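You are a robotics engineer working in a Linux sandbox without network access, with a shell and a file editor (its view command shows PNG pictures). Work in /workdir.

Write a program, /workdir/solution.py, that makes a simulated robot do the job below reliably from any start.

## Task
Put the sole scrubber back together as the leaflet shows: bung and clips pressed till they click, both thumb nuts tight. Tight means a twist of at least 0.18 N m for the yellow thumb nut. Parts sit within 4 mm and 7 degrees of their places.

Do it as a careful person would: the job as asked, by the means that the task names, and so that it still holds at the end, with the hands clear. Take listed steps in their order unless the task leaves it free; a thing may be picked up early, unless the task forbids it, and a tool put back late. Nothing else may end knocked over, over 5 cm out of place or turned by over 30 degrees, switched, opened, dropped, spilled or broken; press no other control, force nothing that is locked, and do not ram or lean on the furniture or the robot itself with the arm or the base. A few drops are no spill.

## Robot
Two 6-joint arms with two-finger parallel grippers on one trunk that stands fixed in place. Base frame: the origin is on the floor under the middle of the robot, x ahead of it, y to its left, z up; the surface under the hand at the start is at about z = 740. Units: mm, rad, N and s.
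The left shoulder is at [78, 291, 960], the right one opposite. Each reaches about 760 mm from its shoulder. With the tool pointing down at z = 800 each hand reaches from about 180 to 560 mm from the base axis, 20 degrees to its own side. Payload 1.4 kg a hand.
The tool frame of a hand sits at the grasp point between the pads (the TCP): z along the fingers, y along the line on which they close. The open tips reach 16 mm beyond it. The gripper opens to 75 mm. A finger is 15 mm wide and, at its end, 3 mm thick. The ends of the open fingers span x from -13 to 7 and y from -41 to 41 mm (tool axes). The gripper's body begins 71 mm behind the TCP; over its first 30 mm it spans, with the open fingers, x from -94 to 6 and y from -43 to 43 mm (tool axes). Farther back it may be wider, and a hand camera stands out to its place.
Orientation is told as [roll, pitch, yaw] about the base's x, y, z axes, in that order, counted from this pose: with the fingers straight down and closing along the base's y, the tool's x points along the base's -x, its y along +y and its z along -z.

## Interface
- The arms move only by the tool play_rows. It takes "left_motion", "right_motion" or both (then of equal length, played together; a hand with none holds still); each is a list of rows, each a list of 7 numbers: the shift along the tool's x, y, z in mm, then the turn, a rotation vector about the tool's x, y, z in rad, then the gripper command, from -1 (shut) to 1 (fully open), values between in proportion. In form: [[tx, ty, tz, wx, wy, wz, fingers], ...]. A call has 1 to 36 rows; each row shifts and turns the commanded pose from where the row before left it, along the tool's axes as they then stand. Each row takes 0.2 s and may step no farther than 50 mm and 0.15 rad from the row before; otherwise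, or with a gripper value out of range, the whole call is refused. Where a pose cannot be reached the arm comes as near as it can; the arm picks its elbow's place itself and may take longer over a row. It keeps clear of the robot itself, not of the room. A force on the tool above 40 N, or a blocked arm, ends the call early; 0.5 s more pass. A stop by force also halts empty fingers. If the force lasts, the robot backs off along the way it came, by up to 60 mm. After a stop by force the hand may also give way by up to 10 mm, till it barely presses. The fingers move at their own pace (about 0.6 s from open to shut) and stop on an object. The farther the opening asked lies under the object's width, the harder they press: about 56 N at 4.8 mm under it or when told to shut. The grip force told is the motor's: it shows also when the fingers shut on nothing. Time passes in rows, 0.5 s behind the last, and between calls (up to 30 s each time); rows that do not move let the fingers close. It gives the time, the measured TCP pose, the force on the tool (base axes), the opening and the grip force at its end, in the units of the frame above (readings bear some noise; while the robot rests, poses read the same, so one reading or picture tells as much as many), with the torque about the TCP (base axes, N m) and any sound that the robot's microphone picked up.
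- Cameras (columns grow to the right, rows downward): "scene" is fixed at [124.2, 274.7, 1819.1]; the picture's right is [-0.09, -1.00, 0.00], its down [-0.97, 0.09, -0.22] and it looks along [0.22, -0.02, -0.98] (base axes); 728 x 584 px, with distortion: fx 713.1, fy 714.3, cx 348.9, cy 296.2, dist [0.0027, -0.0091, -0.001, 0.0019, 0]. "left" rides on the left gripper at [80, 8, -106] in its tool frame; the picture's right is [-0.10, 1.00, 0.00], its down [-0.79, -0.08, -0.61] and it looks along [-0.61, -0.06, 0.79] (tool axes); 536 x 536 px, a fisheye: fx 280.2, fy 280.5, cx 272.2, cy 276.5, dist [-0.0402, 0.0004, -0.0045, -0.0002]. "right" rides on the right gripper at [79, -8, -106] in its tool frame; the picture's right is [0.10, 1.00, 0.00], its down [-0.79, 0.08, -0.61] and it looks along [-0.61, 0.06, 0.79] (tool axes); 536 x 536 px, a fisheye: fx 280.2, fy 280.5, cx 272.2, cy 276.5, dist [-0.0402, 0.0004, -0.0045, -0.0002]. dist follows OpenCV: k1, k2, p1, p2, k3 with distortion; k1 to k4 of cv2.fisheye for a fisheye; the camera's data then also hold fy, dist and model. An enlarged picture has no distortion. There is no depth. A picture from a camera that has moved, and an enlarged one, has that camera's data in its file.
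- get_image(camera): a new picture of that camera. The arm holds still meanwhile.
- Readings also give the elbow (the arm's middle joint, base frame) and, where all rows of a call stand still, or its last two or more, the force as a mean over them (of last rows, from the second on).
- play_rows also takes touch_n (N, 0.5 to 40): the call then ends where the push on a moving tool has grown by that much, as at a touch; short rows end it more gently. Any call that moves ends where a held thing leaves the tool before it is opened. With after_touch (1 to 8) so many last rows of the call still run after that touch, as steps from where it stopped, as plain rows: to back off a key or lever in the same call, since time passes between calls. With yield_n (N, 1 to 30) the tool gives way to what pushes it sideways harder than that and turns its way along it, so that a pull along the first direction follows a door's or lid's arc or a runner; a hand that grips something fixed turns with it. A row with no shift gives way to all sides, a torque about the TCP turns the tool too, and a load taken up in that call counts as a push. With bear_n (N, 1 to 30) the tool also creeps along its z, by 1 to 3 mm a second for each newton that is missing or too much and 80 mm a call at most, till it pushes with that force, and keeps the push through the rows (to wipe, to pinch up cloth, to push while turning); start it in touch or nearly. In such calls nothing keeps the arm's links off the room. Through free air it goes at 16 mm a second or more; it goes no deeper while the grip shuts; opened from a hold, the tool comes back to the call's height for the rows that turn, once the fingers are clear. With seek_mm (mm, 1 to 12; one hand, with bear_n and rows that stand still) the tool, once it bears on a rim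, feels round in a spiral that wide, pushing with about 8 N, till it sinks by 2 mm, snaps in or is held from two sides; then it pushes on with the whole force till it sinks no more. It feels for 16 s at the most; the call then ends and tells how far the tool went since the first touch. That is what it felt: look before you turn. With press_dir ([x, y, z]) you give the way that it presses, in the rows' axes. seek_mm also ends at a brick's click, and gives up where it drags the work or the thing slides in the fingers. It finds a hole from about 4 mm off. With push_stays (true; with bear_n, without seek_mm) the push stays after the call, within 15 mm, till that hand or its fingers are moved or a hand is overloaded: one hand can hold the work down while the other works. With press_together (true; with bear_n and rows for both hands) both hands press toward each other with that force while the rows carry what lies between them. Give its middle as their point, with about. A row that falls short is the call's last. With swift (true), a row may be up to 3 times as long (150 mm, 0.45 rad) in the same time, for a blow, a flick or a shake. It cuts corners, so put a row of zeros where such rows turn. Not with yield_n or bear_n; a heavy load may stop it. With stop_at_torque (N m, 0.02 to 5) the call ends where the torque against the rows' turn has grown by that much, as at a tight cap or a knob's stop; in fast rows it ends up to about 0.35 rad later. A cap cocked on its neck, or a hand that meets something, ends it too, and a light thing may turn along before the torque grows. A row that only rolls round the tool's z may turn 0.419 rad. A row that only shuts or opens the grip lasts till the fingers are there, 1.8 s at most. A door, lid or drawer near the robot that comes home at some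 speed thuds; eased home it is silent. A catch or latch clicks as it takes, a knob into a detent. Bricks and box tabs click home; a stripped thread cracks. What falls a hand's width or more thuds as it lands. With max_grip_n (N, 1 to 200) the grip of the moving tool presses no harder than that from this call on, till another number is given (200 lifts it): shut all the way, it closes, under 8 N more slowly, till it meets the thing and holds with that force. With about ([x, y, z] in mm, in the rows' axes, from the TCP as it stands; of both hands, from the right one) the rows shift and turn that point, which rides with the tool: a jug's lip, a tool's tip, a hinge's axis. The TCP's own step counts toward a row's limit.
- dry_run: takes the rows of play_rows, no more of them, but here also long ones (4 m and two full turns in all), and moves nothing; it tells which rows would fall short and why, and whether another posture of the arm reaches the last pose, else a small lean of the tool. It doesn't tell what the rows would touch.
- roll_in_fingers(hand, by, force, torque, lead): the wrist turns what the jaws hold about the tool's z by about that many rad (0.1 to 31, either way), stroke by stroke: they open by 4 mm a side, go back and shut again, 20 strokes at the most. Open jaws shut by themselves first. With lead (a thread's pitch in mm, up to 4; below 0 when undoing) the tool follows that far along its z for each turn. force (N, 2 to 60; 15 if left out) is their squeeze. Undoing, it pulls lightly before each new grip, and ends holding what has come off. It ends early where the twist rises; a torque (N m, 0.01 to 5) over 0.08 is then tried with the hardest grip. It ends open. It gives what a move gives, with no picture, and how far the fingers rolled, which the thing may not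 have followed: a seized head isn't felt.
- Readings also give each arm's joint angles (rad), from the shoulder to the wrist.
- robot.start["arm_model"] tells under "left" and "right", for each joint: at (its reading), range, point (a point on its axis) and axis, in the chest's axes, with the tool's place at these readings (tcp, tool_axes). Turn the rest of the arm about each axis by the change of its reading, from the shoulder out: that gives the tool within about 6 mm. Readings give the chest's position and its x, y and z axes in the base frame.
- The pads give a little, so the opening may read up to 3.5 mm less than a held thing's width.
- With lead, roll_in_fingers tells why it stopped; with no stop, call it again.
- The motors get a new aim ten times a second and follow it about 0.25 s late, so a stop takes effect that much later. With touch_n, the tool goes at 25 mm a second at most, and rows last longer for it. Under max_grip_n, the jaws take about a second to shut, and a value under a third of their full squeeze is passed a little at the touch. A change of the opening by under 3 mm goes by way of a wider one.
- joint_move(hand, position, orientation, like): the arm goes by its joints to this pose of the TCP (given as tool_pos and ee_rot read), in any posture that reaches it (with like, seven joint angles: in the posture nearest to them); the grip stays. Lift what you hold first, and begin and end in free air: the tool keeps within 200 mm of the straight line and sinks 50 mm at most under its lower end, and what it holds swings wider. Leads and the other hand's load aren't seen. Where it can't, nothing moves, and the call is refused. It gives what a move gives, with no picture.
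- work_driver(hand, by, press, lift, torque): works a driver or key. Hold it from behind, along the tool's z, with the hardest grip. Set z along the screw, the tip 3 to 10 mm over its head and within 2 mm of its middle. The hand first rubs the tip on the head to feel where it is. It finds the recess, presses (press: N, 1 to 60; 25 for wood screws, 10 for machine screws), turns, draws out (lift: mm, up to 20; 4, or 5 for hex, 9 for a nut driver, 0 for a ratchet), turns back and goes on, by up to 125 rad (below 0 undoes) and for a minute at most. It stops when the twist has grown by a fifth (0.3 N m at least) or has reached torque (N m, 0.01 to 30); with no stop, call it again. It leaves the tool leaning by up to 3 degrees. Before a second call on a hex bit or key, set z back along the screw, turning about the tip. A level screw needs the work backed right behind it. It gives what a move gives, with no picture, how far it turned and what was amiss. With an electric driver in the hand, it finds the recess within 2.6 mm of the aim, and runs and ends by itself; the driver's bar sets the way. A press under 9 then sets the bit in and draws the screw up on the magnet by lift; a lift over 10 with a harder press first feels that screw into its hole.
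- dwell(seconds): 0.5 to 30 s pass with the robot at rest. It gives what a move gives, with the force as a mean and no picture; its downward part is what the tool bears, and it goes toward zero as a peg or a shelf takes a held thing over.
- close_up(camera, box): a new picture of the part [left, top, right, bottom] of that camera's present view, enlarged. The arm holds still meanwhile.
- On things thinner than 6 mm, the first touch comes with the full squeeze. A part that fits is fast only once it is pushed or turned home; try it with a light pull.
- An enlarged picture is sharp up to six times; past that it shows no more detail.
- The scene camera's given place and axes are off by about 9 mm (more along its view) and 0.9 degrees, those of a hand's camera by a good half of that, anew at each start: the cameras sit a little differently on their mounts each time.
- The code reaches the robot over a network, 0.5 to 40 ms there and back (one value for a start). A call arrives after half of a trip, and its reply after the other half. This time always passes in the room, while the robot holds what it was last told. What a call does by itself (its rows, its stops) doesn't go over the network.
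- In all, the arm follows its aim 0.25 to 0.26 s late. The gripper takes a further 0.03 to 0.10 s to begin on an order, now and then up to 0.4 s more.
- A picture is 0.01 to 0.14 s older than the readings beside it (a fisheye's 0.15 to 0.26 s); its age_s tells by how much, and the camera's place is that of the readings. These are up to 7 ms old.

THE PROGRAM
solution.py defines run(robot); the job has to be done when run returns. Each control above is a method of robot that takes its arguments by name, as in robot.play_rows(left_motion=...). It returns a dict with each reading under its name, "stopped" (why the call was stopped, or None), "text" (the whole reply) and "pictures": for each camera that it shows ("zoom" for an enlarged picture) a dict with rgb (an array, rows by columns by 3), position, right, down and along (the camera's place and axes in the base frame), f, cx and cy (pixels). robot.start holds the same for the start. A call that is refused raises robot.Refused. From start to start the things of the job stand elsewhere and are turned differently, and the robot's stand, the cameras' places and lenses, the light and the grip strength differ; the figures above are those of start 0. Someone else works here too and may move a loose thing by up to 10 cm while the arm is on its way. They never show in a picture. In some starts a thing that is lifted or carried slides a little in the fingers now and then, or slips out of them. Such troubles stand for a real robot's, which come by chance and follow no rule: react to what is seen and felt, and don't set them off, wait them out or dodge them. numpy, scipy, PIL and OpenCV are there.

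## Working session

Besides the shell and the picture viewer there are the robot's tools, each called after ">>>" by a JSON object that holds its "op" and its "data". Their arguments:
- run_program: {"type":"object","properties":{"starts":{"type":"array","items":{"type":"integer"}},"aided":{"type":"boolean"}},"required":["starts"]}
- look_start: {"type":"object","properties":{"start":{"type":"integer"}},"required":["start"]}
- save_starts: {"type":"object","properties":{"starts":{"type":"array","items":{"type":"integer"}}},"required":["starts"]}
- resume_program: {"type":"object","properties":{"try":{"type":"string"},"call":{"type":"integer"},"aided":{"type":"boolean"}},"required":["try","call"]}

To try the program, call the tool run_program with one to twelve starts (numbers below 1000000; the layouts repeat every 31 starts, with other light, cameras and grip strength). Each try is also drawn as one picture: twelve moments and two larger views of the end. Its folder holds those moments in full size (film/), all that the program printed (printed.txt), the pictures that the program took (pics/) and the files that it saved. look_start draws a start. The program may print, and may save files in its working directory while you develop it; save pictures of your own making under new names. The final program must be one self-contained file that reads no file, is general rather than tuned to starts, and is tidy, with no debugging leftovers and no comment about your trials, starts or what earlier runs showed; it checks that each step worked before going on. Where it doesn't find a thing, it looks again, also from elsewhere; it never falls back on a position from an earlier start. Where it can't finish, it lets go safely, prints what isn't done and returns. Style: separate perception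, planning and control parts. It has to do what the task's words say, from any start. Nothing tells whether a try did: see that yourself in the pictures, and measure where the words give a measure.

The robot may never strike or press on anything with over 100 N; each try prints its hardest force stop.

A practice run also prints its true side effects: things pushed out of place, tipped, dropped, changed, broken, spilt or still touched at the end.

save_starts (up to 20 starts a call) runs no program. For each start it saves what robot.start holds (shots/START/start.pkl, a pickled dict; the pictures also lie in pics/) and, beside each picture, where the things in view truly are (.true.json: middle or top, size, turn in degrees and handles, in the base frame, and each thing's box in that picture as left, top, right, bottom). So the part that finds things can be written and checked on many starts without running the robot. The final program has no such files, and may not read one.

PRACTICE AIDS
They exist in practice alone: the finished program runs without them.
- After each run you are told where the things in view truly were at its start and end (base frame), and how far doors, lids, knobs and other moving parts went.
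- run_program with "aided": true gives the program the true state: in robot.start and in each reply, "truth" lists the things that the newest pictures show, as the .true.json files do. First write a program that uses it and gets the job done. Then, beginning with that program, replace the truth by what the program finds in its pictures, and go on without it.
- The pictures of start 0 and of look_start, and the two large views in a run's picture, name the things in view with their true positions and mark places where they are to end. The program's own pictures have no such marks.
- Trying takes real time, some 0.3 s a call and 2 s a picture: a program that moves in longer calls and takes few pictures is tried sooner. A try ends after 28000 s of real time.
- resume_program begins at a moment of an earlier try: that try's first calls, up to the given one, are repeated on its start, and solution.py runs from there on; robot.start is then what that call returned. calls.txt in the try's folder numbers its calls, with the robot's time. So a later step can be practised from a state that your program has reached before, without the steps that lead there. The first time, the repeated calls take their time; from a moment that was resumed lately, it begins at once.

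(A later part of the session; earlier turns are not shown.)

View /workdir/tmp/m.jpg

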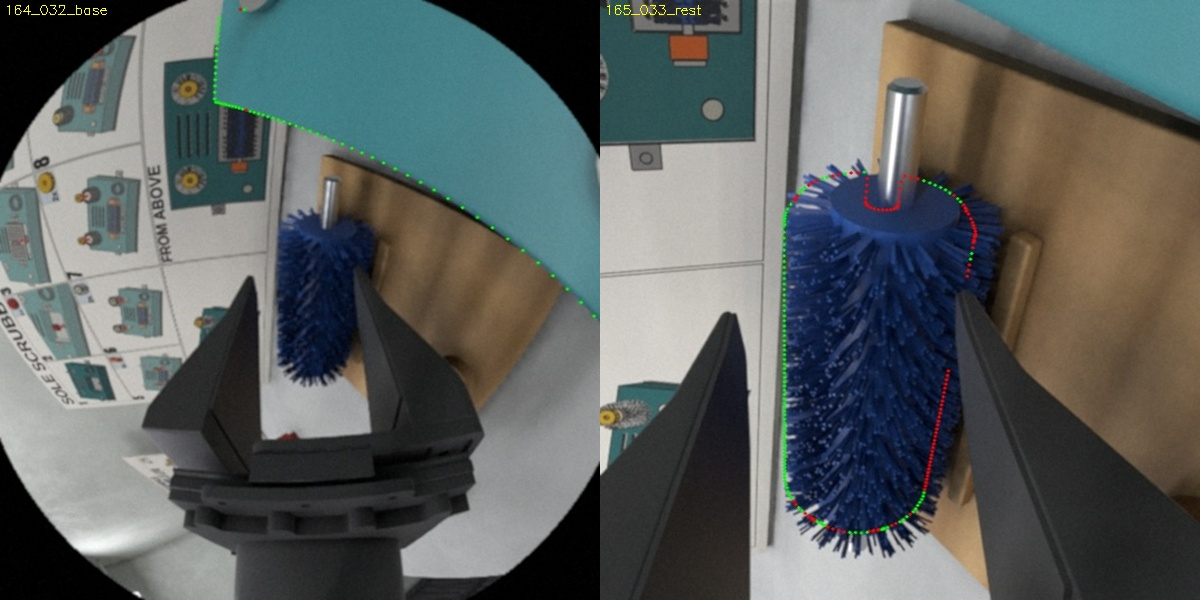

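```bash
cd /workdir && head -32 runs/023_start203/notes.txt | cut -c1-200; cat src/s_survey.py; grep -n "def find_board" -A32 src/h_find.py
```

```text
[   0    1s] scrubber [528. -68.   0.] -134 0.89
[   0    2s] route right 1 1.0 [0.95 0.95]
[   2    7s] route left 1 1.0 [0.95 0.95]
[   5   15s] route left 1 1.0 [0.95 0.95]
[   8   21s] route left 1 1.0 [0.95 0.95]
[  11   27s] route left 1 1.0 [0.95 0.95]
[  14   33s] route left 1 1.0 [0.95 0.95]
[  17   43s] route left 1 1.0 [0.95 0.95]
[  20   56s] fingers left 0.92 [ 0.   -0.   -0.    5.05  0.2  -7.19]
[  20   57s] route right 2 1.0 [0.95 0.95]
[  25   72s] route right 1 1.0 [0.95 0.95]
[  28   82s] route right 1 1.0 [0.95 0.95]
[  31   94s] route right 1 1.0 [0.95 0.95]
[  34  103s] route right 1 1.0 [0.95 0.95]
[  37  111s] route right 3 1.0 [0.95 0.95]
[  42  131s] fingers right 0.99 [-0.   -0.   -0.    5.83 -3.21 -7.25]
[  42  133s]   base right share 0.95 amount 357 True [ 1.3  -1.39  0.27] [-12.38   2.25  -2.67] chi 1.0
[  42  134s]   base left share 0.95 amount 367 True [-0.54  0.69  0.79] [ 1.63 -0.23 -1.67] chi 0.6
[  42  134s]   base left share 0.91 amount 239 True [-0.16  0.18 -0.34] [-3.55 -0.02 -1.88] chi 3.7
[  42  134s]   base right share 0.94 amount 286 True [-0.7  0.3  0.1] [-3.7  -2.75  1.41] chi 9.2
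[  42  135s]   base right share 0.95 amount 256 True [ 0.86 -0.76 -0.01] [ 1.17  0.27 -1.43] chi 4.4
[  42  135s]   base right share 0.96 amount 159 True [-0.39  0.15  0.  ] [ 1.19 -2.89 -4.63] chi 13.9
[  42  135s]   base right share 0.92 amount 34 True [-0.51 -0.11  0.26] [ 0.24 -0.99 -0.99] chi 2.2
[  42  135s]   base right share 0.98 amount 265 True [ 0.12 -0.35  0.05] [ 1.15 -1.71  0.76] chi 12.7
[  42  136s]   base left share 0.94 amount 163 True [0.07 0.22 0.55] [ 0.03 -1.88  5.85] chi 6.4
[  42  136s]   base left share 0.92 amount 215 True [-0.18  0.24  0.15] [ 0.77 -0.77  0.19] chi 3.8
[  42  137s]   base left share 0.53 amount 75 False [0.06 0.96 0.59] [ 0.13  1.01 -2.2 ] 
[  42  137s]   base left share 0.82 amount 38 True [-0.41 -0.01  0.61] [ 0.14 -1.21 -0.14] chi 1.6
[  42  137s]   base right share 0.00 amount 0 False [0. 0. 0.] [0. 0. 0.] 
[  42  137s]   base left share 0.00 amount 0 False [0. 0. 0.] [0. 0. 0.] 
[  43  143s] overview 0.97 319 [-0.   -0.02  0.02 12.93 -2.32 10.56]
[  43  154s] leaflet [-265.  120.  -72.] 0 0.74


# =============================================================================
# Control: moving about and looking round
# =============================================================================

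SIGHTS = ((0, 0, -20), (-270, -40, TABLE), (270, -30, TABLE), (110, 150, TABLE), (0, -160, TABLE))
LOOKS_PER_SEARCH = 12


class Unfinished(Exception):
    """The job can't be carried on."""


class Station:
    """The robot at its table: its arms and eyes, and what it has learnt through them."""

    def __init__(self, robot):
        self.robot = robot
        self.calibration = Calibration(robot.start)
        self.world = World()
        self.eyes = Eyes(robot, self.calibration)
        self.arms = {}
        self.arms.update({hand: Arm(robot, hand, self.calibration, self.arms) for hand in HANDS})
        self.parked = set()
        self.busy = self.held = self.goal = self.last_seen = None

    def planner(self, without=None):
        return Planner(self.calibration, self.world, without)

    @contextlib.contextmanager
    def guarded(self):
        """Ends a block where the robot stops, and gets the hand clear."""
        try:
            yield
        except Stopped as stop:
            self.world.in_vain.append(stop.arm.tool)
            with contextlib.suppress(Stopped):
                self.recover(stop.arm)

    def recover(self, arm):
        """Lifts a hand after a stop, and notes it if its part has slipped out."""
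        note("RECOVER", arm.hand, arm.opening, arm.tool.p)  #DEV
        if self.held:
            arm.grip(0)
        if self.held and arm.opening < 0.5 * self.held.width:
            self.last_seen, self.held = arm.tool(self.held.grip.p), None
        if not self.held:
            arm.grip(min(arm.opening + 2 * RELEASE_GAP, WIDE_OPEN))
        arm.glide([arm.tool.shifted(UP * np.clip(STUD_TOP + 30 - arm.tool.p[2], 0, 40))])

    def travel(self, arm, tool, load=None, opening=None):
        """Takes a hand to a pose by a clear way, once the other one is out of it."""
        arm.asked = arm.asked if opening is None else opening
        for other in self.arms.values():
            if other is not arm:
                self.park(other)
        self.parked.discard(arm.hand)
        self.busy = arm
        self.swing_to(arm, [tool], load)

    def swing_to(self, arm, tools, load=None):
        """Goes to the first of some poses that a clear way leads to."""
        for tool in tools:
            way = self.planner().route(arm.hand, arm.aim, arm.joints_for([tool])[0], arm.asked, load)
            if way:
                return arm.swing(way)
            self.world.in_vain.append(tool)
        raise Stopped(arm, "no way was clear")

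    def park(self, arm):
        if arm.hand not in self.parked:
            self.swing_to(arm, self.planner().parkings(arm.hand))
            self.parked.add(arm.hand)

    def look(self, arm, screens=()):
        """A new capture, after the calibration has learnt from it."""
        capture = self.eyes.capture(arm)
        self.sight_scrubber(capture, screens)
        return capture

    def zoom(self, capture, points):
        return self.calibration.shot(self.eyes.close_up(capture, points, 20))

    def sight_scrubber(self, capture, screens=()):
        shot = self.calibration.shot(capture).behind([*self.world.assembled(), *screens])
        fit = fit_scrubber(shot, self.calibration.doubt(capture))
        used = fit.share > 0.6 and fit.amount > (15 if fit.share > 0.8 else 40) and self.calibration.observe(capture, fit)
        show_scrubber(self, capture, shot, fit, used)  #DEV
        return used

    def overview(self):
        """The scene camera's shot, set right by the scrubber where it shows that."""
        shot = self.eyes.overview()
        fit = fit_scrubber(shot.behind(self.world.assembled()), 0.025, 0.01)
        note("overview", round(fit.share, 2), round(fit.amount), fit.pose.twist)  #DEV
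        if fit.share > 0.5:
            shot.view.pose = fit.pose.inv() @ shot.view.pose
        return shot

    def locate_scrubber(self):
        """Finds the scrubber roughly, turning the arms aside for another look if need be. Gives the hands' captures."""
        captures = [self.eyes.capture(arm, self.robot.start["pictures"][hand]) for hand, arm in self.arms.items()]
        shots = [self.eyes.overview(self.robot.start["pictures"]["scene"]), *map(self.calibration.shot, captures)]
        for bearing in (0.3, -0.3, 0.8, None):
            pose, score = max(map(find_scrubber, shots), key=score_of)
            note("scrubber", pose.p, round(math.degrees(pose.yaw)), round(score, 2))  #DEV
            if score > 0.68:
                self.calibration.set_scrubber(pose)
                return captures
            if bearing is None:
                raise Unfinished("the scrubber was not found")
            for arm in self.arms.values():
                foot, yaw = arm.kinematics.foot, bearing * np.sign(arm.kinematics.foot[1])
                tool = tool_pose((*(foot + turn_z(yaw)[:, 0] * 290)[:2], 1050), yaw, 0.3)
                arm.swing([arm.kinematics.joints_of(tool)])
                captures.append(self.eyes.capture(arm))
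            shots = [self.eyes.overview(), *map(self.calibration.shot, captures[-2:])]

    def survey(self):
        """Looks over the table with both hands, sets the calibration right and notes all things."""
        captures = self.locate_scrubber()
        planner = self.planner()
        for hand, arm in self.arms.items():
            for tool in filter(None, (planner.lookout(hand, vec(*sight))[1] for sight in SIGHTS)):
                with self.guarded():
                    self.travel(arm, tool)
                    captures.append(self.eyes.capture(arm))
            with self.guarded():
                self.park(arm)
            captures.append(self.eyes.capture(arm))
            fingers = fit_fingers(self.calibration, [capture for capture in captures if capture.hand == hand])
            note("fingers", hand, round(fingers.share, 2), fingers.pose.twist)  #DEV
            if fingers.share > 0.6:
                self.calibration.set_camera(hand, fingers)
        unused = [capture for capture in sorted(captures, key=self.off_centre) if not self.sight_scrubber(capture)]
        if len(unused) == len(captures):
            raise Unfinished("the scrubber was not seen clearly")
        shots = [self.overview(), *map(self.calibration.shot, captures)]
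        self.world.take_stock(shots)
        show_world(self, shots)  #DEV

    def look_from_above(self, sights, earlier=(), thing=None):
        """Takes a hand, rather the busy one, to where it looks down on some points of a thing; tells whether it did."""
        planner = self.planner(thing)
        options = {arm: planner.lookout(arm.hand, sights.mean(axis=0), sights, earlier) for arm in self.arms.values()}
        arm = min(options, key=lambda arm: options[arm][0] + 0.5 * (arm is not self.busy))
        if options[arm][1]:
            self.travel(arm, options[arm][1], opening=WIDE_OPEN)
        return options[arm][1] is not None

    def search_for(self, kind, thorough):
        """Looks for things of a kind, where they are likeliest first, until none is lacking or else everywhere."""
        world, earlier = self.world, []
        places = world.places()
        chance = self.planner().chance_of_finding(places, self.last_seen)
        for count in range(LOOKS_PER_SEARCH):
            if count == 2 and (thorough or world.lacks(kind)):
                for arm in self.arms.values():
                    self.park(arm)
                world.take_in([self.overview().behind(world.screens())], kind)
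            if not thorough and not world.lacks(kind):
                return
            target = places.reshape(-1, 3)[np.argmax(chance * ndimage.gaussian_filter(chance, 2.5) ** 2)]
            around = np.linalg.norm(places - target, axis=-1) < 65
            sights = places[around & (chance > 0.3 * chance[around].max())] + 4 * UP
            chance[around] *= 0.4
            note("search", kind.name, target, len(sights))  #DEV
            if self.look_from_above(sights, earlier):
                shot = self.calibration.shot(self.look(self.busy)).behind(world.screens())
                earlier.append(shot.eye)
                world.take_in([shot], kind)
                chance *= 1 - 0.85 * shows_well(shot.behind(world.bodies()), places)
                show_world(self, [shot], [kind])  #DEV

    def off_centre(self, capture):
        """The angle between the scrubber and the clearest part of a capture's view."""
        camera, tool = (get(capture.hand, capture.joints) for get in (self.calibration.camera, self.calibration.tool))
        return math.acos(-unit(camera.p) @ tool.R @ CLEAR_SIGHT)
92:def find_board(plan):
93-    """The draining board's solids: the wooden patch nearest to the scrubber, if there is one."""
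94-    wooden = plan.blend(lambda shot: shot.image(WOOD, 1))[0] > 0.45
95-    labels, count = ndimage.label(ndimage.binary_opening(wooden, iterations=2))
96-    patches = [plan.points[labels == label] for label in range(1, count + 1)]
97-    patches = [patch for patch in patches if len(patch) * plan.step ** 2 > 5000]
98-    if not patches:
99-        return []
100-    patch = min(patches, key=lambda patch: np.linalg.norm(patch.mean(axis=0)))
101-    middle, size, angle = cv2.minAreaRect(np.float32(patch[:, :2]))
102-    outline = cv2.boxPoints((middle, (size[0] + plan.step, size[1] + plan.step), angle))
103-    return [Solid([(x, y, z) for x, y in outline for z in (TABLE, BOARD_TOP - 2)])]
104-
105-
106-def match_rest(shot, kind, rest, place, level, reach):
107-    """The likeliest pose for a thing that rests one way within reach of a place, and its likeness."""
108-    if isinstance(kind.shape, Dots):
109-        plane = upright(*place[:2], level)
110-        pose, _ = kind.shape.search(shot, plane, 0.6 * kind.shape.size + reach, np.arange(0, math.pi, 0.07), 1.5)
111-        pose, score = kind.shape.search(shot, pose, 0.6 * kind.shape.size, both_ways(0.05, 0.02), 1.0)
112-        return pose, min(score / 0.8, 1)
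113-    on_end = abs(rest[2, 2]) > 0.5
114-    yaws = ROUND if not on_end else ROUND[:1] if kind.alike is ROUND else ROUND[:12]
115-    step = max(kind.shape.size / 16, reach / 5)
116-
117-    def refined(poses, shifts):
118-        pose, _ = search([shot], kind.shape, poses, shifts, 300)
119-        poses = [pose.turned(UP * yaw, pose(kind.middle)) for yaw in (both_ways(0.17, 0.085) if len(yaws) > 1 else [0])]
120-        return search([shot], kind.shape, poses, level_shifts(step, step / 3), 900)
121-
122-    pose, score = refined([kind.resting(yaw @ rest, *place[:2], level) for yaw in yaws], level_shifts(reach, step))
123-    if on_end or score < 0.6:
124-        return pose, score
```

View /workdir/runs/023_start203/dbg/043_015_world.jpg

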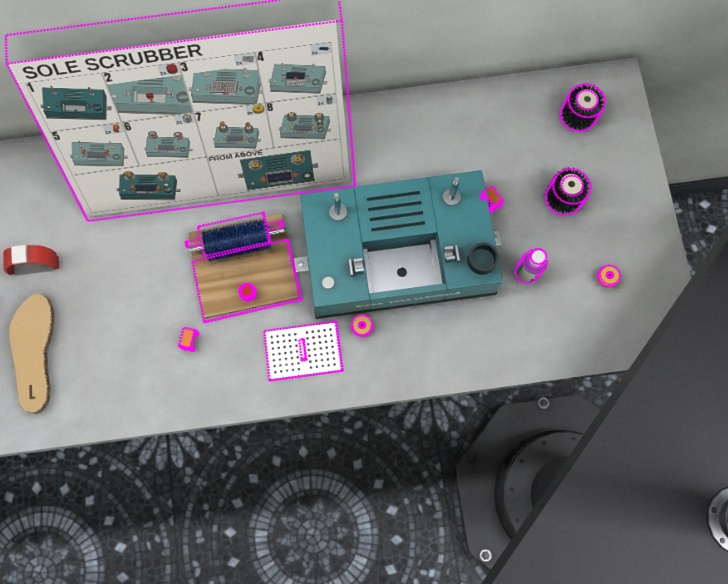

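```bash
cd /workdir && sed -n 1,91p src/h_find.py; sed -n 125,322p src/h_find.py; python3 - <<'E'
import json,glob
seen=set()
for l in range(31):
    for f in glob.glob(f'/workdir/shots/{l}/pics/*.true.json'):
        for t in json.load(open(f))['things']:
            if 'board' in t['name']: seen.add(tuple(t['size']))
print(seen)
E
cat t51.py
```

```text
# =============================================================================
# Perception: finding things
# =============================================================================

SURE = 0.95


@dataclass(eq=False)
class Thing:
    """Something that was seen, and how well it matched its kind."""
    kind: Kind
    pose: Pose
    score: float

    @property
    def middle(self):
        return self.pose(self.kind.middle)


class Plan:
    """A patch of a surface as a grid of points, onto which the images of several shots are laid."""

    def __init__(self, shots, x, y, step, lay):
        self.shots, self.step = shots, step
        columns, rows = np.arange(*x, step), np.arange(*y, step)
        self.points = lay(grid(columns, rows, [0]).reshape(len(columns), len(rows), 3))

    def blend(self, image_of):
        """The mean of the shots' images, the near and steep ones counting most, and where any shows the ground."""
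        total, weight = np.zeros(self.points.shape[:2], np.float32), np.zeros(self.points.shape[:2], np.float32)
        for shot in self.shots:
            values, seen = shot.look_up(image_of(shot), self.points)
            worth = seen * view_worth(shot, self.points)
            total, weight = total + worth * values, weight + worth
        return total / (weight + 1e-6), weight > 0.01

    def peaks(self, shape, size, count):
        """Places where a shape's stain stands out in a patch of about that size, the clearest first."""
        values, seen = self.blend(shape.stain)
        inner, outer, cover = (cv2.GaussianBlur(np.float32(image), (0, 0), share * size / self.step)
                               for image, share in ((values, 0.3), (values, 0.8), (seen, 0.8)))
        standout = (inner - outer / np.maximum(cover, 0.3)) * seen
        tops = np.nonzero((standout == ndimage.maximum_filter(standout, round(size / self.step))) & (standout > 0.06))
        return self.points[tops][np.argsort(-standout[tops])[:count]]


def view_worth(shot, points):
    """How well a shot would show things at some points: the nearer and the steeper, the better."""
    offset = shot.eye - points
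    distance = np.linalg.norm(offset, axis=-1)
    return np.minimum(shot.view.focal[0] / distance, 1.5) ** 2 * (offset[..., 2] / distance) ** 2


def find_scrubber(shot):
    """A first guess of the scrubber's pose, with its studs away from the origin, and its likeness."""
    best = Pose(), -1.0
    for x, y, _ in Plan([shot], (100, 1000), (-900, 900), 20, upright(0, 0, -15)).peaks(SCRUBBER, 220, 2):
        poses = [upright(x, y, 0, math.atan2(y, x) - math.pi / 2 + yaw) for yaw in both_ways(1.4, 0.14)]
        pose, _ = search([shot], SCRUBBER, poses, level_shifts(72, 12), 400)
        found = search([shot], SCRUBBER, [pose.turned(UP * yaw) for yaw in both_ways(0.1, 0.05)], level_shifts(12, 4), 900)
        best = max(best, found, key=score_of)
    return best


def fit_scrubber(shot, doubt, lean=0.06):
    """Fits the scrubber, which may lie `doubt` rad off its place as the camera sees it."""
    start, radii = Pose(), (10, 6, 4, 3)
    if doubt > 0.015:
        start, radii = search_round_eye(shot, SCRUBBER, start, min(2.5 * doubt, 0.16))[0], (16, 10, 6, 4, 3)
    return fit_shape(shot, SCRUBBER, start, spread_of((lean, lean, 0.06), 15.0), radii)


def find_leaflet(shots):
    """The leaflet's pose behind the scrubber, and its likeness."""
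    step, half = 5, 600
    sheet = Plan([], (-210, 211), (0, 298), step, Pose()).points
    stamp = np.float32(sum(ink * np.all(np.abs(sheet[..., :2] - (x, y)) < (w, h), axis=-1) for x, y, w, h, ink in DRAWINGS))

    def match(plane):
        dark, seen = Plan(shots, (-half, half), (0, 298), step, plane @ SHEET).blend(lambda shot: shot.image(DULL))
        ink = cv2.morphologyEx(np.float32(np.where(seen, dark, 1)), cv2.MORPH_TOPHAT, np.ones((15, 15), np.uint8)) * seen
        scores = cv2.matchTemplate(np.minimum(ink, 0.3), stamp, cv2.TM_CCOEFF_NORMED)[:, 0]
        return plane @ upright(scores.argmax() * step - half + 210, 0, 0), scores.max()

    pose, _ = max((match(upright(-150, y, TABLE)) for y in range(60, 220, 10)), key=score_of)
    planes = [pose @ upright(0, y, 0, yaw) for y, yaw in grid(both_ways(8, 4), both_ways(0.09, 0.03))]
    return max(map(match, planes), key=score_of)


    along = np.outer(both_ways(0.45 * kind.shape.size, step / 2), pose.R[:, 2])
    both = (pose, score), refined([pose.turned(UP * math.pi, pose(kind.middle))], along)
    pose, _ = max(both, key=lambda found: found[1] + fit_resting(shot, kind, found[0]).share)
    return pose, max(map(score_of, both))


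def identify(shots, kind, place, level, reach):
    """The likeliest way for a thing of a kind to rest within reach of a place, going by the best two of some shots."""
    best = None
    for rest in kind.rests:
        found = sorted((match_rest(shot, kind, rest, place, level, reach) for shot in shots), key=score_of, reverse=True)
        score = np.mean([score for _, score in found[:2]]) - 0.05 * (rest is not kind.rests[0])
        if best is None or score > best.score:
            best = Thing(kind, found[0][0], score)
        if best.score > 0.84 or best.score < 0.3 and kind is not BOTTLE:
            break
    return best


def best_shots(shots, place, size, count):
    """The shots that show most of a thing of some size at a place, and show it best."""
    around = place + grid(*[(-size / 2, size / 2)] * 2, (0, size / 2))
    worth = [shot.look_up(shot.view.rgb, around)[1].mean() ** 3 * view_worth(shot, place) for shot in shots]
    return [shots[index] for index in np.argsort(worth)[::-1][:count] if worth[index] > 0.1 * max(worth)]


def share_of(fit):
    return fit.share


def fit_part(shot, kind, guess, tight, loose=None):
    """Fits a part near a guess, with the looser of two spreads only where that plainly does better."""
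    start = kind.shape.nearby(shot, [guess], (5, 5, 3.5))
    fits = [fit_shape(shot, kind.shape, guess, spread, (9, 6, 4.5, 3.5, 3), start) for spread in (tight, loose) if spread is not None]
    return fits[-1] if fits[-1].share > fits[0].share + 0.05 else fits[0]


def fit_resting(shot, kind, guess):
    """Fits a part that rests on its level, or leans a little."""
    axes = guess.R.T
    return fit_part(shot, kind, guess, spread_of((0.004, 0.004, 0.15), (5, 5, 2.5), axes), spread_of(0.15, 6, axes))


def fit_any_rest(shot, thing, seen, level):
    """Fits a known thing that was just seen in a pose, in whichever way it rests on a level."""
    kind, expected = thing.kind, thing.pose
    fits = [fit_resting(shot, kind, guess) for guess in (seen, expected)]
    if len(kind.rests) == 1:
        return max(fits, key=lambda fit: fit.share + 0.1 * (fit.pose.lean < 0.3))
    fits += [fit_resting(shot, kind, match_rest(shot, kind, rest, seen(kind.middle), level, 8)[0]) for rest in kind.rests]
    trust = 0.1 if thing.score < SURE else 0.3

    def merit(fit):
        looks = search([shot], kind.shape, [fit.pose], np.zeros((1, 3)), 1500)[1]
        looks += fit.share + 0.15 * fit.amount / max(other.amount + 1 for other in fits)
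        off_level = abs(fit.pose(kind.corners)[:, 2].min() - level)
        as_before = abs(fit.pose.R[2] @ expected.R[2]) > 0.9 and abs(fit.pose.lean - expected.lean) < 0.4
        DEV["merits"].append((round(math.degrees(fit.pose.lean)), round(fit.share, 2), round(looks, 2), round(off_level, 1)))  #DEV
        return looks - 0.06 * np.clip(off_level - 2, 0, 6) + 0.08 * (fit.pose.lean < 0.4) + trust * as_before

    DEV["merits"] = []  #DEV
    return max(fits, key=merit)


def fit_held(shot, kind, tool, grip):
    """Fits a part between the fingers, where it may have slid, jammed askew or tumbled; `grip` is its pose in the tool's frame."""
    guess, axes = tool @ grip, grip.R.T
    tight, loose = spread_of(0.005, (2, 1, 2), axes), spread_of((0.04, 0.15, 0.04), (4, 1, 4), axes)
    fit = fit_part(shot, kind, guess, tight, loose)
    if fit.share < 0.9:
        swung = [guess.turned(tool.R[:, 1] * angle, tool(PAD)) for angle in both_ways(0.6, 0.1)]
        slid = [kind.shape.nearby(shot, swung, (2, 16, 10.5)), *(guess.shifted(-UP * drop) for drop in (9, 17, 25))]
        other = max((fit_part(shot, kind, pose, loose) for pose in slid), key=share_of)
        fit = other if other.share > fit.share + 0.04 else fit
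    if fit.share < 0.75 and len(kind.rests) > 1:
        middle, quarters = guess(kind.middle), (1, 3) if kind is BRUSH else (1, 2, 3)
        tumbled = [guess.turned(tool.R[:, 1] * count * math.pi / 2, middle) for count in quarters]
        others = [fit_part(shot, kind, kind.shape.nearby(shot, [pose], (2, 12, 10.5)), loose) for pose in tumbled]
        others.append(fit_part(shot, kind, fit.pose, spread_of(0.15, 4)))
        DEV["tumbled"] = round(fit.share, 2), round(fit.amount), [(round(other.share, 2), round(other.amount)) for other in others]  #DEV
        others = [other for other in others if other.share > max(fit.share + 0.15, 0.6) and other.amount > fit.amount]
        fit = max(others, key=share_of, default=fit)
    return fit


def fit_seated(shot, kind, seat):
    """Fits a part that should sit in its seat."""
    return fit_part(shot, kind, seat, spread_of(0.01, 0.8), spread_of(0.15, 6))


class World:
    """What is known of the table: the leaflet, the board, the loose things and the parts that sit in their seats.

    It also keeps the things that a close look didn't bear out, the places that the first looks didn't show, and the
    tool poses that were tried in vain.
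    """

    def __init__(self):
        self.leaflet = [([LEAFLET_BODY], upright(x, 100, TABLE)) for x in (-150, -350)]
        self.board, self.loose, self.doubted, self.seated, self.in_vain = [], [], [], [], []
        self.unseen = True

    def take_stock(self, shots):
        """Notes all that some shots show. Unless it is found, the leaflet is taken to be wherever it might stand."""
        leaflet, score = find_leaflet([shot.behind([(SCRUBBER_BODY, Pose())]) for shot in shots])
        note("leaflet", leaflet.p, round(math.degrees(leaflet.yaw)), round(score, 2))  #DEV
        if score > 0.45:
            self.leaflet = [([LEAFLET_BODY], leaflet)]
        shots = [shot.behind(self.screens()) for shot in shots]
        self.board = find_board(self.plan(shots, BOARD_TOP - TABLE))
        for kind in STEPS:
            self.take_in(shots, kind)
        self.unseen = ~np.any([shows_well(shot.behind(self.bodies()), self.places()) for shot in shots], axis=0)

    def places(self):
        """A coarse grid of points just over the table and what is fixed on it."""
        return self.plan([], 4, 20.0).points

    def free_seats(self, kind):
        return [seat for seat in kind.seats if not any(taken is seat for _, taken in self.seated)]

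    def credit(self, thing):
        """A thing's score, less for each time that a close look didn't find it there."""
        misses = [old for old in self.doubted if old.kind is thing.kind and old.pose.gap(thing.pose)[0] < 15]
        return thing.score - 0.15 * len(misses)

    def candidates(self, kind):
        """The loose things of a kind, the surest first."""
        return sorted((thing for thing in self.loose if thing.kind is kind), key=lambda thing: -self.credit(thing))

    def lacks(self, kind):
        """Whether fewer things of a kind are surely known than are still needed."""
        return sum(self.credit(thing) > 0.7 for thing in self.candidates(kind)) < len(self.free_seats(kind))

    def level_at(self, places):
        """The height of what a thing would rest on at some places."""
        x, y = np.abs(places[..., 0]), places[..., 1]
        level = np.full(x.shape, TABLE)
        for board in self.board:
            level[board.depth(places * (1, 1, 0) + UP * (TABLE + 3)) < 0] = BOARD_TOP
        level[(x < 138) & (np.abs(y) < 88)] = 0
        level[(x < 56) & (np.abs(y - WELL_Y) < 39)] = -52 if self.free_seats(SIEVE) else -33
        return level

    def assembled(self):
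        return [(kind.body, seat) for kind, seat in self.seated]

    def screens(self):
        return [(SCRUBBER_BODY, Pose()), *self.leaflet, *self.assembled()]

    def bodies(self, without=None):
        things = [thing for kind in STEPS for thing in self.candidates(kind)[:len(self.free_seats(kind))]]
        return [(thing.kind.body, thing.pose) for thing in things if thing is not without]

    def obstacles(self, without=None):
        return [(self.board + WALL, Pose()), *self.screens(), *self.bodies(without)]

    def plan(self, shots, height, step=4.0):
        return Plan(shots, *TABLE_TOP, step, lambda places: places + UP * (self.level_at(places)[..., None] + height))

    def take_in(self, shots, kind):
        """Notes the things of a kind that some shots show, in place of those that were known there."""
        size = np.median(kind.shape.high - kind.shape.low)
        heights = (60, 20) if kind is BOTTLE else (kind.resting(np.eye(3), 0, 0, 3)(kind.middle)[2],)
        seen = []
        for place in np.vstack([self.plan(shots, height).peaks(kind.shape, size, len(kind.seats) + 3) for height in heights]):
            clearest = best_shots(shots, place, size, 3)
            if clearest:
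                seen.append(identify(clearest, kind, place, self.level_at(place), 0.3 * kind.shape.size + 5))
        self.loose = [thing for thing in self.loose
                      if thing.kind is not kind or not any(in_plain_sight(shot, thing) for shot in shots)]
        for thing in seen:
            self.note(thing)

    def note(self, new):
        """Keeps a thing, unless something that matches better stands in its place, or a seated part."""
        def near(middle):
            return np.linalg.norm((middle - new.middle)[:2]) < 0.5 * new.kind.shape.size + 5

        twins = [old for old in self.candidates(new.kind) if near(old.middle)]
        in_seat = any(near(seat.p) for kind, seat in self.seated if kind is new.kind)
        if new.score > 0.62 and on_table(new.middle) and not in_seat and all(new.score > old.score - 0.03 for old in twins):
            self.loose = [thing for thing in self.loose if thing not in twins] + [new]


def on_table(places, margin=0.0):
    low, high = np.transpose(TABLE_TOP)
    return np.all((places[..., :2] > low + margin) & (places[..., :2] < high - margin), axis=-1)


def shows_well(shot, places):
    return shot.look_up(shot.view.rgb, places)[1] & ~shot.hides(places.reshape(-1, 3)).reshape(places.shape[:-1]) & (view_worth(shot, places) > 0.3)


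def in_plain_sight(shot, thing):
    corners = thing.pose(thing.kind.corners[thing.kind.corners[:, 2] > thing.kind.middle[2]])
    seen = shot.view.inside(shot.view.project(corners), 25) & ~shot.hides(corners, 6.0)
    return seen.all() and view_worth(shot, thing.middle) > 0.4
{(150.0, 140.0, 16.0)}
# rebuild worlds from the survey shots with the present code; cache them
from t45 import *
import time
def rebuild(s):
    st,shots=survey_shots(survey_runs()[s]); st.world=World(); st.world.take_stock(shots); return st,shots
def report(s,st):
    S=st.calibration.stand(); line=f'{s:2d} '
    for k in STEPS:
        T=[S(vec(*t['centre'])) for t in truth(s) if NAMES.get(t['name']) is k]; C=st.world.candidates(k)
        for i,c in enumerate(C):
            d=min([np.linalg.norm((c.middle-p)[:2]) for p in T],default=999)
            if d>25 or i>=len(k.seats) or c.score<0.74 or c.pose.lean>0.1: line+=f'| {k.name} #{i} {c.middle.round()} d{d:.0f} s{c.score:.2f} lean{math.degrees(c.pose.lean):.0f}'
        for p in T:
            if all(np.linalg.norm((c.middle-p)[:2])>25 for c in C): line+=f'| MISSED {k.name} {p.round()}'
    print(line, '' if st.world.board else 'NO BOARD',flush=True)
if __name__=='__main__':
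    os.makedirs('tmp/w',exist_ok=True)
    for s in map(int,sys.argv[1:]):
        if s not in survey_runs(): continue
        st,shots=rebuild(s); report(s,st)
        os.chdir('tmp/w'); DEV['robot'].calls=s; checkpoint('world',st.calibration,st.world,quiet=True); os.chdir('/workdir')
```

```bash
cd /workdir && tail -42 runs/023_start201/notes.txt | cut -c1-170 | grep -v "route\|  base"; echo; grep -n "PLAN thumb\|shoved\|study thumb\|at part\|RECOVER" runs/023_start211/notes.txt | tail -50 | cut -c1-170
```

```text
[ 679 2204s] thumb nut [ 197. -143.] yaw 1 lean 0 s 0.95;
[ 679 2204s] search thumb nut [ 40. 138. -68.] 9
[ 682 2210s] thumb nut [ 197. -143.] yaw 1 lean 0 s 0.95;
[ 682 2210s] search thumb nut [380. 138. -68.] 27
[ 687 2226s] thumb nut [ 197. -143.] yaw 1 lean 0 s 0.95;
[ 687 2226s] search thumb nut [ 340. -222.  -68.] 15
[ 690 2233s] thumb nut [ 197. -143.] yaw 1 lean 0 s 0.95;
[ 690 2233s] search thumb nut [-40. -62. -29.] 6
[ 693 2243s] thumb nut [ 197. -143.] yaw 1 lean 0 s 0.95;
[ 693 2243s] search thumb nut [ 300. -162.  -68.] 13
[ 696 2254s] thumb nut [ 199. -143.] yaw 0 lean 0 s 0.92;
[ 696 2254s] search thumb nut [-120.   98.  -68.] 3
[ 701 2268s] thumb nut [ 199. -143.] yaw 0 lean 0 s 0.92;
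[ 701 2268s] search thumb nut [ 260. -222.  -68.] 8
[ 704 2278s] thumb nut [ 197. -143.] yaw 0 lean 0 s 0.91;
[ 704 2278s] search thumb nut [-320. -202.  -68.] 18
[ 707 2287s] thumb nut [ 197. -143.] yaw 0 lean 0 s 0.91;
[ 707 2287s] search thumb nut [-340.   78.  -59.] 6
[ 710 2295s] thumb nut [ 197. -143.] yaw 0 lean 0 s 0.91;
[ 710 2322s] PLAN thumb nut [ 196.94 -142.94  -63.95] cost inf None None
[ 714 2364s] end

82:[ 135  427s] at part [0.48 1.46 1.02] 0.44
103:[ 173  542s] at part [-0.58 -0.83 -1.7 ] 0.26
121:[ 209  661s] at part [ 0.11 -0.02  0.44] 0.21
140:[ 251  754s] at part [ 0.5 -0.3 -0.2] 0.28
160:[ 305  863s] at part [-0.05 -0.47  0.51] 0.17
172:[ 331  934s] PLAN thumb nut [  66.13 -157.06  -63.95] cost 0.2 ('left', 30, 50.0) [-85.    50.25  66.  ]
173:[ 331 1031s] PLAN thumb nut [  0.94 158.26 -63.95] cost 11.0 ('left', 'shove', np.int64(75)) None
177:[ 336 1067s] study thumb nut 0.94 [0.93 0.   0.  ]
179:[ 345 1082s] at part [ 0.83  0.6  -0.34] 0.12
248:[ 489 1581s] PLAN thumb nut [  0.94 158.26 -63.95] cost 11.0 ('left', 'shove', np.int64(75)) None
251:[ 492 1616s] study thumb nut 0.92 [-0.93  0.    0.  ]
255:[ 506 1639s] shoved by [20.71 -1.56  0.  ] to [ 21.44 157.26 -65.05]
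256:[ 506 1686s] PLAN thumb nut [ 21.44 157.26 -65.05] cost 9.7 ('right', 'shove', np.int64(75)) None
260:[ 511 1723s] study thumb nut 0.89 [-16.8   2.8   1.1]
262:[ 512 1774s] PLAN thumb nut [  6.5  159.41 -62.22] cost 10.1 ('right', 'shove', np.int64(75)) None
265:[ 515 1813s] study thumb nut 0.93 [-3.73  0.93 -1.73]
268:[ 528 1834s] shoved by [52.49 14.34  0.  ] to [ 58.93 173.96 -61.43]
269:[ 528 1872s] PLAN thumb nut [ 58.93 173.96 -61.43] cost 5.6 ('right', 'askew', 66) [ 110.   -132.    -71.95]
272:[ 531 1903s] study thumb nut 0.0 [ 7.47 13.07 -2.52]
273:[ 531 1942s] PLAN thumb nut [ -3.15 162.51 -63.95] cost inf None None
328:[ 578 2129s] PLAN thumb nut [  4.   159.19 -63.95] cost 12.2 ('right', 'shove', np.int64(75)) None
331:[ 581 2155s] study thumb nut 0.93 [ 0.   -0.93  0.  ]
334:[ 592 2176s] shoved by [32.29 10.02  0.  ] to [ 34.66 168.02 -65.09]
335:[ 592 2197s] PLAN thumb nut [ 34.66 168.02 -65.09] cost 8.8 ('right', 'shove', np.int64(75)) None
338:[ 595 2216s] study thumb nut 0.67 [-16.8  -11.2    1.14]
340:[ 596 2241s] PLAN thumb nut [  4.29 158.11 -65.29] cost 10.8 ('left', 'shove', np.int64(75)) None
343:[ 599 2267s] study thumb nut 0.93 [1.87 0.   1.34]
348:[ 619 2298s] shoved by [21.22 -0.94  0.  ] to [ 27.24 156.43 -65.7 ]
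349:[ 619 2322s] PLAN thumb nut [ 27.24 156.43 -65.7 ] cost 10.0 ('right', 'shove', np.int64(45)) None
353:[ 624 2366s] study thumb nut 0.89 [-4.67 -3.73  1.75]
355:[ 625 2406s] PLAN thumb nut [ 20.9  152.53 -64.3 ] cost 10.4 ('right', 'shove', np.int64(75)) None
358:[ 628 2444s] study thumb nut 0.9 [1.87 0.93 0.35]
360:[ 639 2463s] shoved by [24.42 -7.05  0.  ] to [ 46.18 145.07 -63.98]
361:[ 639 2497s] PLAN thumb nut [ 46.18 145.07 -63.98] cost 9.0 ('right', 'shove', np.int64(75)) None
364:[ 642 2535s] study thumb nut 0.89 [-9.33  3.73  0.03]
366:[ 643 2578s] PLAN thumb nut [ 35.67 148.44 -63.94] cost 10.5 ('right', 'shove', np.int64(45)) None
369:[ 646 2610s] study thumb nut 0.91 [-0.93  0.   -0.01]
371:[ 661 2631s] shoved by [29.79 -0.12  0.  ] to [ 64.4  148.07 -64.03]
372:[ 661 2678s] PLAN thumb nut [ 64.4  148.07 -64.03] cost 8.1 ('right', 'shove', np.int64(75)) None
375:[ 664 2713s] study thumb nut 0.9 [-11.2    0.93   0.08]
377:[ 665 2761s] PLAN thumb nut [ 51.36 148.04 -64.34] cost 8.3 ('right', 'shove', np.int64(75)) None
380:[ 668 2809s] study thumb nut 0.9 [0.93 0.93 0.39]
382:[ 679 2827s] shoved by [30.7  3.6  0. ] to [ 81.36 151.8  -64.36]
383:[ 679 2864s] PLAN thumb nut [ 81.36 151.8  -64.36] cost 6.1 ('right', 'askew', 37.0) [ 110.   -132.    -71.95]
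386:[ 682 2924s] study thumb nut 0.62 [-11.2   -1.87   7.43]
388:[ 683 2964s] PLAN thumb nut [ 60.01 149.46 -63.37] cost 8.2 ('right', 'shove', np.int64(75)) None
391:[ 686 3014s] study thumb nut 0.91 [ 1.87  0.93 -0.58]
393:[ 701 3039s] shoved by [34.1  1.1  0. ] to [ 94.33 150.76 -64.47]
394:[ 701 3068s] PLAN thumb nut [ 94.33 150.76 -64.47] cost 5.7 ('right', 'askew', 50) [ 110.   -132.    -71.95]
397:[ 704 3126s] study thumb nut 0.89 [-13.07   0.93   0.52]
```

```bash
cd /workdir && grep -n "PLAN thumb" runs/023_start201/notes.txt | cut -c1-170; ls runs/023_start201/ck | grep step | tail -2; cat t18.py; cat pl.sh; cat src/b_arm.py; cp runs/023_start201/dbg/043*world.jpg tmp/m.jpg 2>/dev/null || cp $(ls runs/023_start201/dbg/*world.jpg | head -1) tmp/m.jpg
```

```text
244:[ 509 1414s] PLAN thumb nut [217.19 123.19 -63.95] cost 0.0 ('right', 15, 50.0) [-85.    50.25  66.  ]
245:[ 509 1533s] PLAN thumb nut [ 196.94 -142.94  -63.95] cost 7.2 ('right', 'askew', 42) [290.   138.   -71.95]
316:[ 663 2081s] PLAN thumb nut [ 196.94 -142.94  -63.95] cost 7.0 ('right', 'askew', 42) [230.   138.   -71.95]
321:[ 667 2142s] PLAN thumb nut [ 196.55 -143.2   -64.02] cost inf None None
372:[ 710 2322s] PLAN thumb nut [ 196.94 -142.94  -63.95] cost inf None None
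509_step.pkl
663_step.pkl
from viz import *
import time
B=pickle.load(open('/workdir/tmp/bases.pkl','rb'))
NAMES={'red drain bung':BUNG,'steel sieve':SIEVE,'blue roller brush':ROLLER,'orange axle clip':CLIP,'black side brush':BRUSH,'yellow thumb nut':NUT,'green soap bottle':BOTTLE}
def setup(s):
    """Calibration and world of a real survey; layout 17 comes from the truth."""
    if s==17:
        d=loadstart(s); cal=Calibration(d); cal.state[[0,1,3]]=532,-75,math.radians(-135); S=cal.stand(); w=World(); w.leaflet=[([LEAFLET_BODY],upright(-270,118,TABLE))]
        for t in truth(s):
            if t['name'] in NAMES:
                k=NAMES[t['name']]; R=turn_z(math.radians(t['yaw']))
                w.loose.append(Thing(k,S@k.resting(R,*t['centre'][:2],t['foot_top_z'][0] if k is not ROLLER else t['centre'][2]-23),1))
        return cal,w
    cal,w=restore(f'/workdir/tmp/w/ck/{s:03d}_world.pkl'); w.in_vain=[]
    for K in cal.arms.values(): K.refusals=[]
    w.loose=[t for k in STEPS for t in w.candidates(k)[:len(k.seats)]]
    if s==13: t=w.candidates(CLIP)[1]; t.pose=CLIP.resting(turn_z(math.radians(-17+88))@ON_SIDE,*t.middle[:2],TABLE)
    return cal,w
def plan_one(cal,w,k,thing):
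    line=''
    for hop in range(4):
        cost,pick,goal=Planner(cal,w,thing).choose(thing,w.free_seats(k)); w.loose.remove(thing)
        if not pick: return line+f'NONE{thing.pose.p[:2].round()}',None
        if isinstance(pick,Shove): line+=f'{pick.hand[0]}DRAG {cost:.1f}>'; thing=Thing(k,thing.pose.shifted(pick.shift),1); w.loose.append(thing); continue
        line+=pick.held.hand[0]+('~' if pick.askew else f'{math.degrees(pick.grasp.tilt):.0f}'+('' if pick.grasp.hold is k.holds[0] else '*'))+f' {cost:.1f}'
        if goal in k.seats: return line,goal
        line+='>'; thing=Thing(k,goal,1); w.loose.append(thing)
    w.loose.remove(thing)
    return line+'LOOP',None
if __name__=='__main__':
  for s in map(int,sys.argv[1:]) if len(sys.argv)>1 else range(31):
    cal,w=setup(s); line=f'{s:2d} '; t0=time.time()
    for k in STEPS:
        for n in range(len(k.seats)):
            c=sorted(w.candidates(k),key=lambda t:Planner(cal,w,t).awkwardness(k,k.resting(turn_z(t.pose.yaw),*t.middle[:2],TABLE)) if len(k.seats)>1 else 0)
            text,seat=plan_one(cal,w,k,c[0]) if c else ('--',None)
            seat=seat or w.free_seats(k)[0]; w.seated.append((k,seat))
            if k is NUT:
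                cost,hand,tools=Planner(cal,w).best_stroke(seat.shifted(-UP*7))
                text+=f' S{hand[0]}{len(tools)} {cost-2.5:.1f}' if hand else ' NOSTROKE'
            line+=f'{k.name.split()[-1][:2]} {text}|'
    print(line,round(time.time()-t0),flush=True)
#!/bin/bash
L=${@:-$(seq 0 30)}; A=$(echo $L | tr ' ' '\n' | awk 'NR%2'); B=$(echo $L | tr ' ' '\n' | awk '!(NR%2)')
(python3 t18.py $A > tmp/a.txt 2>&1 & [ -n "$B" ] && python3 t18.py $B > tmp/b.txt 2>&1 || : > tmp/b.txt; wait); sort -n tmp/a.txt tmp/b.txt


# The robot keeps some balls round its open hand (middle, radius) off its own body (boxes with a margin).
HAND_BALLS = np.array([(x, side * y, z, radius) for side in (-1, 1) for x, y, z, radius in (
    (-2, 34, 9, 21), (-6, 38, -14, 26), (-3, 50, -53, 25), (-44, 41, -45, 30), (-82, 47, -60, 29), (-8, 25, -75, 26),
    (89, 9, -121, 28), (55, 3, -120, 21), (-46, 0, -121, 43), (-43, 0, -190, 43), (-44, 0, -240, 40))], float)
OWN_BODY = (((-75, -424, 798), (151, 424, 854), 0), ((-45, 0, 850), (-45, 0, 1400), 75),
            *(((60, y, 850), (60, y, 967), 46) for y in (-300, 300)))


def joint_gap(a, b):
    """About how many mm the gripper goes between two sets of joint angles."""
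    return np.linalg.norm((b - a) * (450, 450, 400, 250, 200, 130), axis=-1)


class Kinematics:
    """Closed-form kinematics of one arm, built from the robot's own arm model."""

    JOINTS = [0, 1, 3, 4, 5, 6]

    def __init__(self, start, hand):
        model = start["arm_model"][hand]
        chest = Pose(np.array(start["chest axes"], float).T, start["chest position"])
        self.at = np.array(model["at"])[self.JOINTS]
        self.limits = np.array(model["range"])[self.JOINTS]
        self.points = chest(np.array(model["point"])[self.JOINTS])
        self.axes = unit(np.array(model["axis"])[self.JOINTS] @ chest.R.T)
        u, _, vt = np.linalg.svd(chest.R @ np.array(model["tool_axes"]).T)
        self.tool = Pose(u @ vt, chest(model["tcp"]))
        self.refusals = []
        self.foot = self.points[0]
        self.roll_sense = np.sign(self.axes[5] @ self.tool.R[:, 2])
        self.normal = self.axes[1]
        self.radial = np.cross(self.normal, UP)
        self.cross = self.points[4] + self.axes[4] * ((self.points[5] - self.points[4]) @ self.axes[4])
        self.shoulder, elbow, wrist, cross = (self._flat(p - self.foot) for p in (*self.points[1:4], self.cross))
        self.upper, self.fore, self.palm = elbow - self.shoulder, wrist - elbow, cross - wrist

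    def _flat(self, v):
        return v @ UP + 1j * (v @ self.radial)

    def tool_at(self, q):
        R, p = np.eye(3), np.zeros(3)
        for point, axis, angle in zip(self.points, self.axes, q - self.at):
            step = turn(axis * angle)
            R, p = R @ step, p + R @ (point - step @ point)
        return Pose(R, p) @ self.tool

    def solve(self, R, p):
        """Joint angles for stacks of tool poses, and how many mm of reach are left at each."""
        change = R @ self.tool.R.T
        cross = p + change @ (self.cross - self.tool.p) - self.foot
        swing = wrap(np.arctan2(cross[:, 1], cross[:, 0]) - math.atan2(self.radial[1], self.radial[0]))
        change = Rotation.from_rotvec(-swing[:, None] * UP).as_matrix() @ change
        yaw_axis, roll_axis = self.axes[4], self.axes[5]
        roll_now = change @ roll_axis
        side = np.cross(yaw_axis, roll_axis) @ self.normal
        lean = math.atan2(roll_axis @ self.normal, abs(side))
        yaw = (np.arcsin(np.clip(roll_now @ self.normal, -1, 1)) - lean) * np.sign(side)
        yawed = Rotation.from_rotvec(yaw[:, None] * yaw_axis).as_matrix()
        pitch = np.angle(self._flat(roll_now) / self._flat(yawed @ roll_axis))
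        pitched = Rotation.from_rotvec(pitch[:, None] * self.normal).as_matrix()
        roll = Rotation.from_matrix(np.swapaxes(pitched @ yawed, 1, 2) @ change).as_rotvec() @ roll_axis
        wrist = cross[:, 2] + 1j * np.hypot(cross[:, 0], cross[:, 1]) - self.palm * np.exp(1j * pitch) - self.shoulder
        a, b, span = abs(self.upper), abs(self.fore), np.abs(wrist)
        bend = np.arccos(np.clip((span ** 2 - a * a - b * b) / (2 * a * b), -1, 1))
        lift = wrap(np.angle(wrist) - np.angle(a + b * np.exp(1j * bend)) - np.angle(self.upper))
        elbow = bend - np.angle(self.fore / self.upper)
        q = self.at + np.stack([swing * self.axes[0, 2], lift, elbow, pitch - lift - elbow, yaw, roll], -1)
        return wrap(q), a + b - span

    def room(self, q):
        """For a stack of joint angles, how far the hand is from the body and the joints from their stops (3 mm a degree)."""
        balls = self.tool(HAND_BALLS[:, :3])
        for point, axis, angles in list(zip(self.points, self.axes, (q - self.at).T))[::-1]:
            balls = (balls - point) @ Rotation.from_rotvec(-angles[:, None] * axis).as_matrix() + point
        gaps = [np.linalg.norm(balls - np.clip(balls, low, high), axis=-1) - margin for low, high, margin in OWN_BODY]
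        stops = np.degrees(np.minimum(q - self.limits[:, 0], self.limits[:, 1] - q)) * 3
        room = np.minimum((np.min(gaps, axis=0) - HAND_BALLS[:, 3]).min(axis=1) - 3, stops.min(axis=1))
        return room - sum(excess * np.exp(-(joint_gap(q, joints) / 150) ** 2) for joints, excess in self.refusals)

    def note_refusal(self, pose):
        """Allows less room round a pose that the robot wouldn't take."""
        joints = self.joints_of(pose)
        self.refusals.append((joints, np.clip(self.room(joints[None])[0] + 5, 0, 20)))

    def joints_of(self, pose):
        return self.solve(pose.R[None], pose.p[None])[0][0]
```

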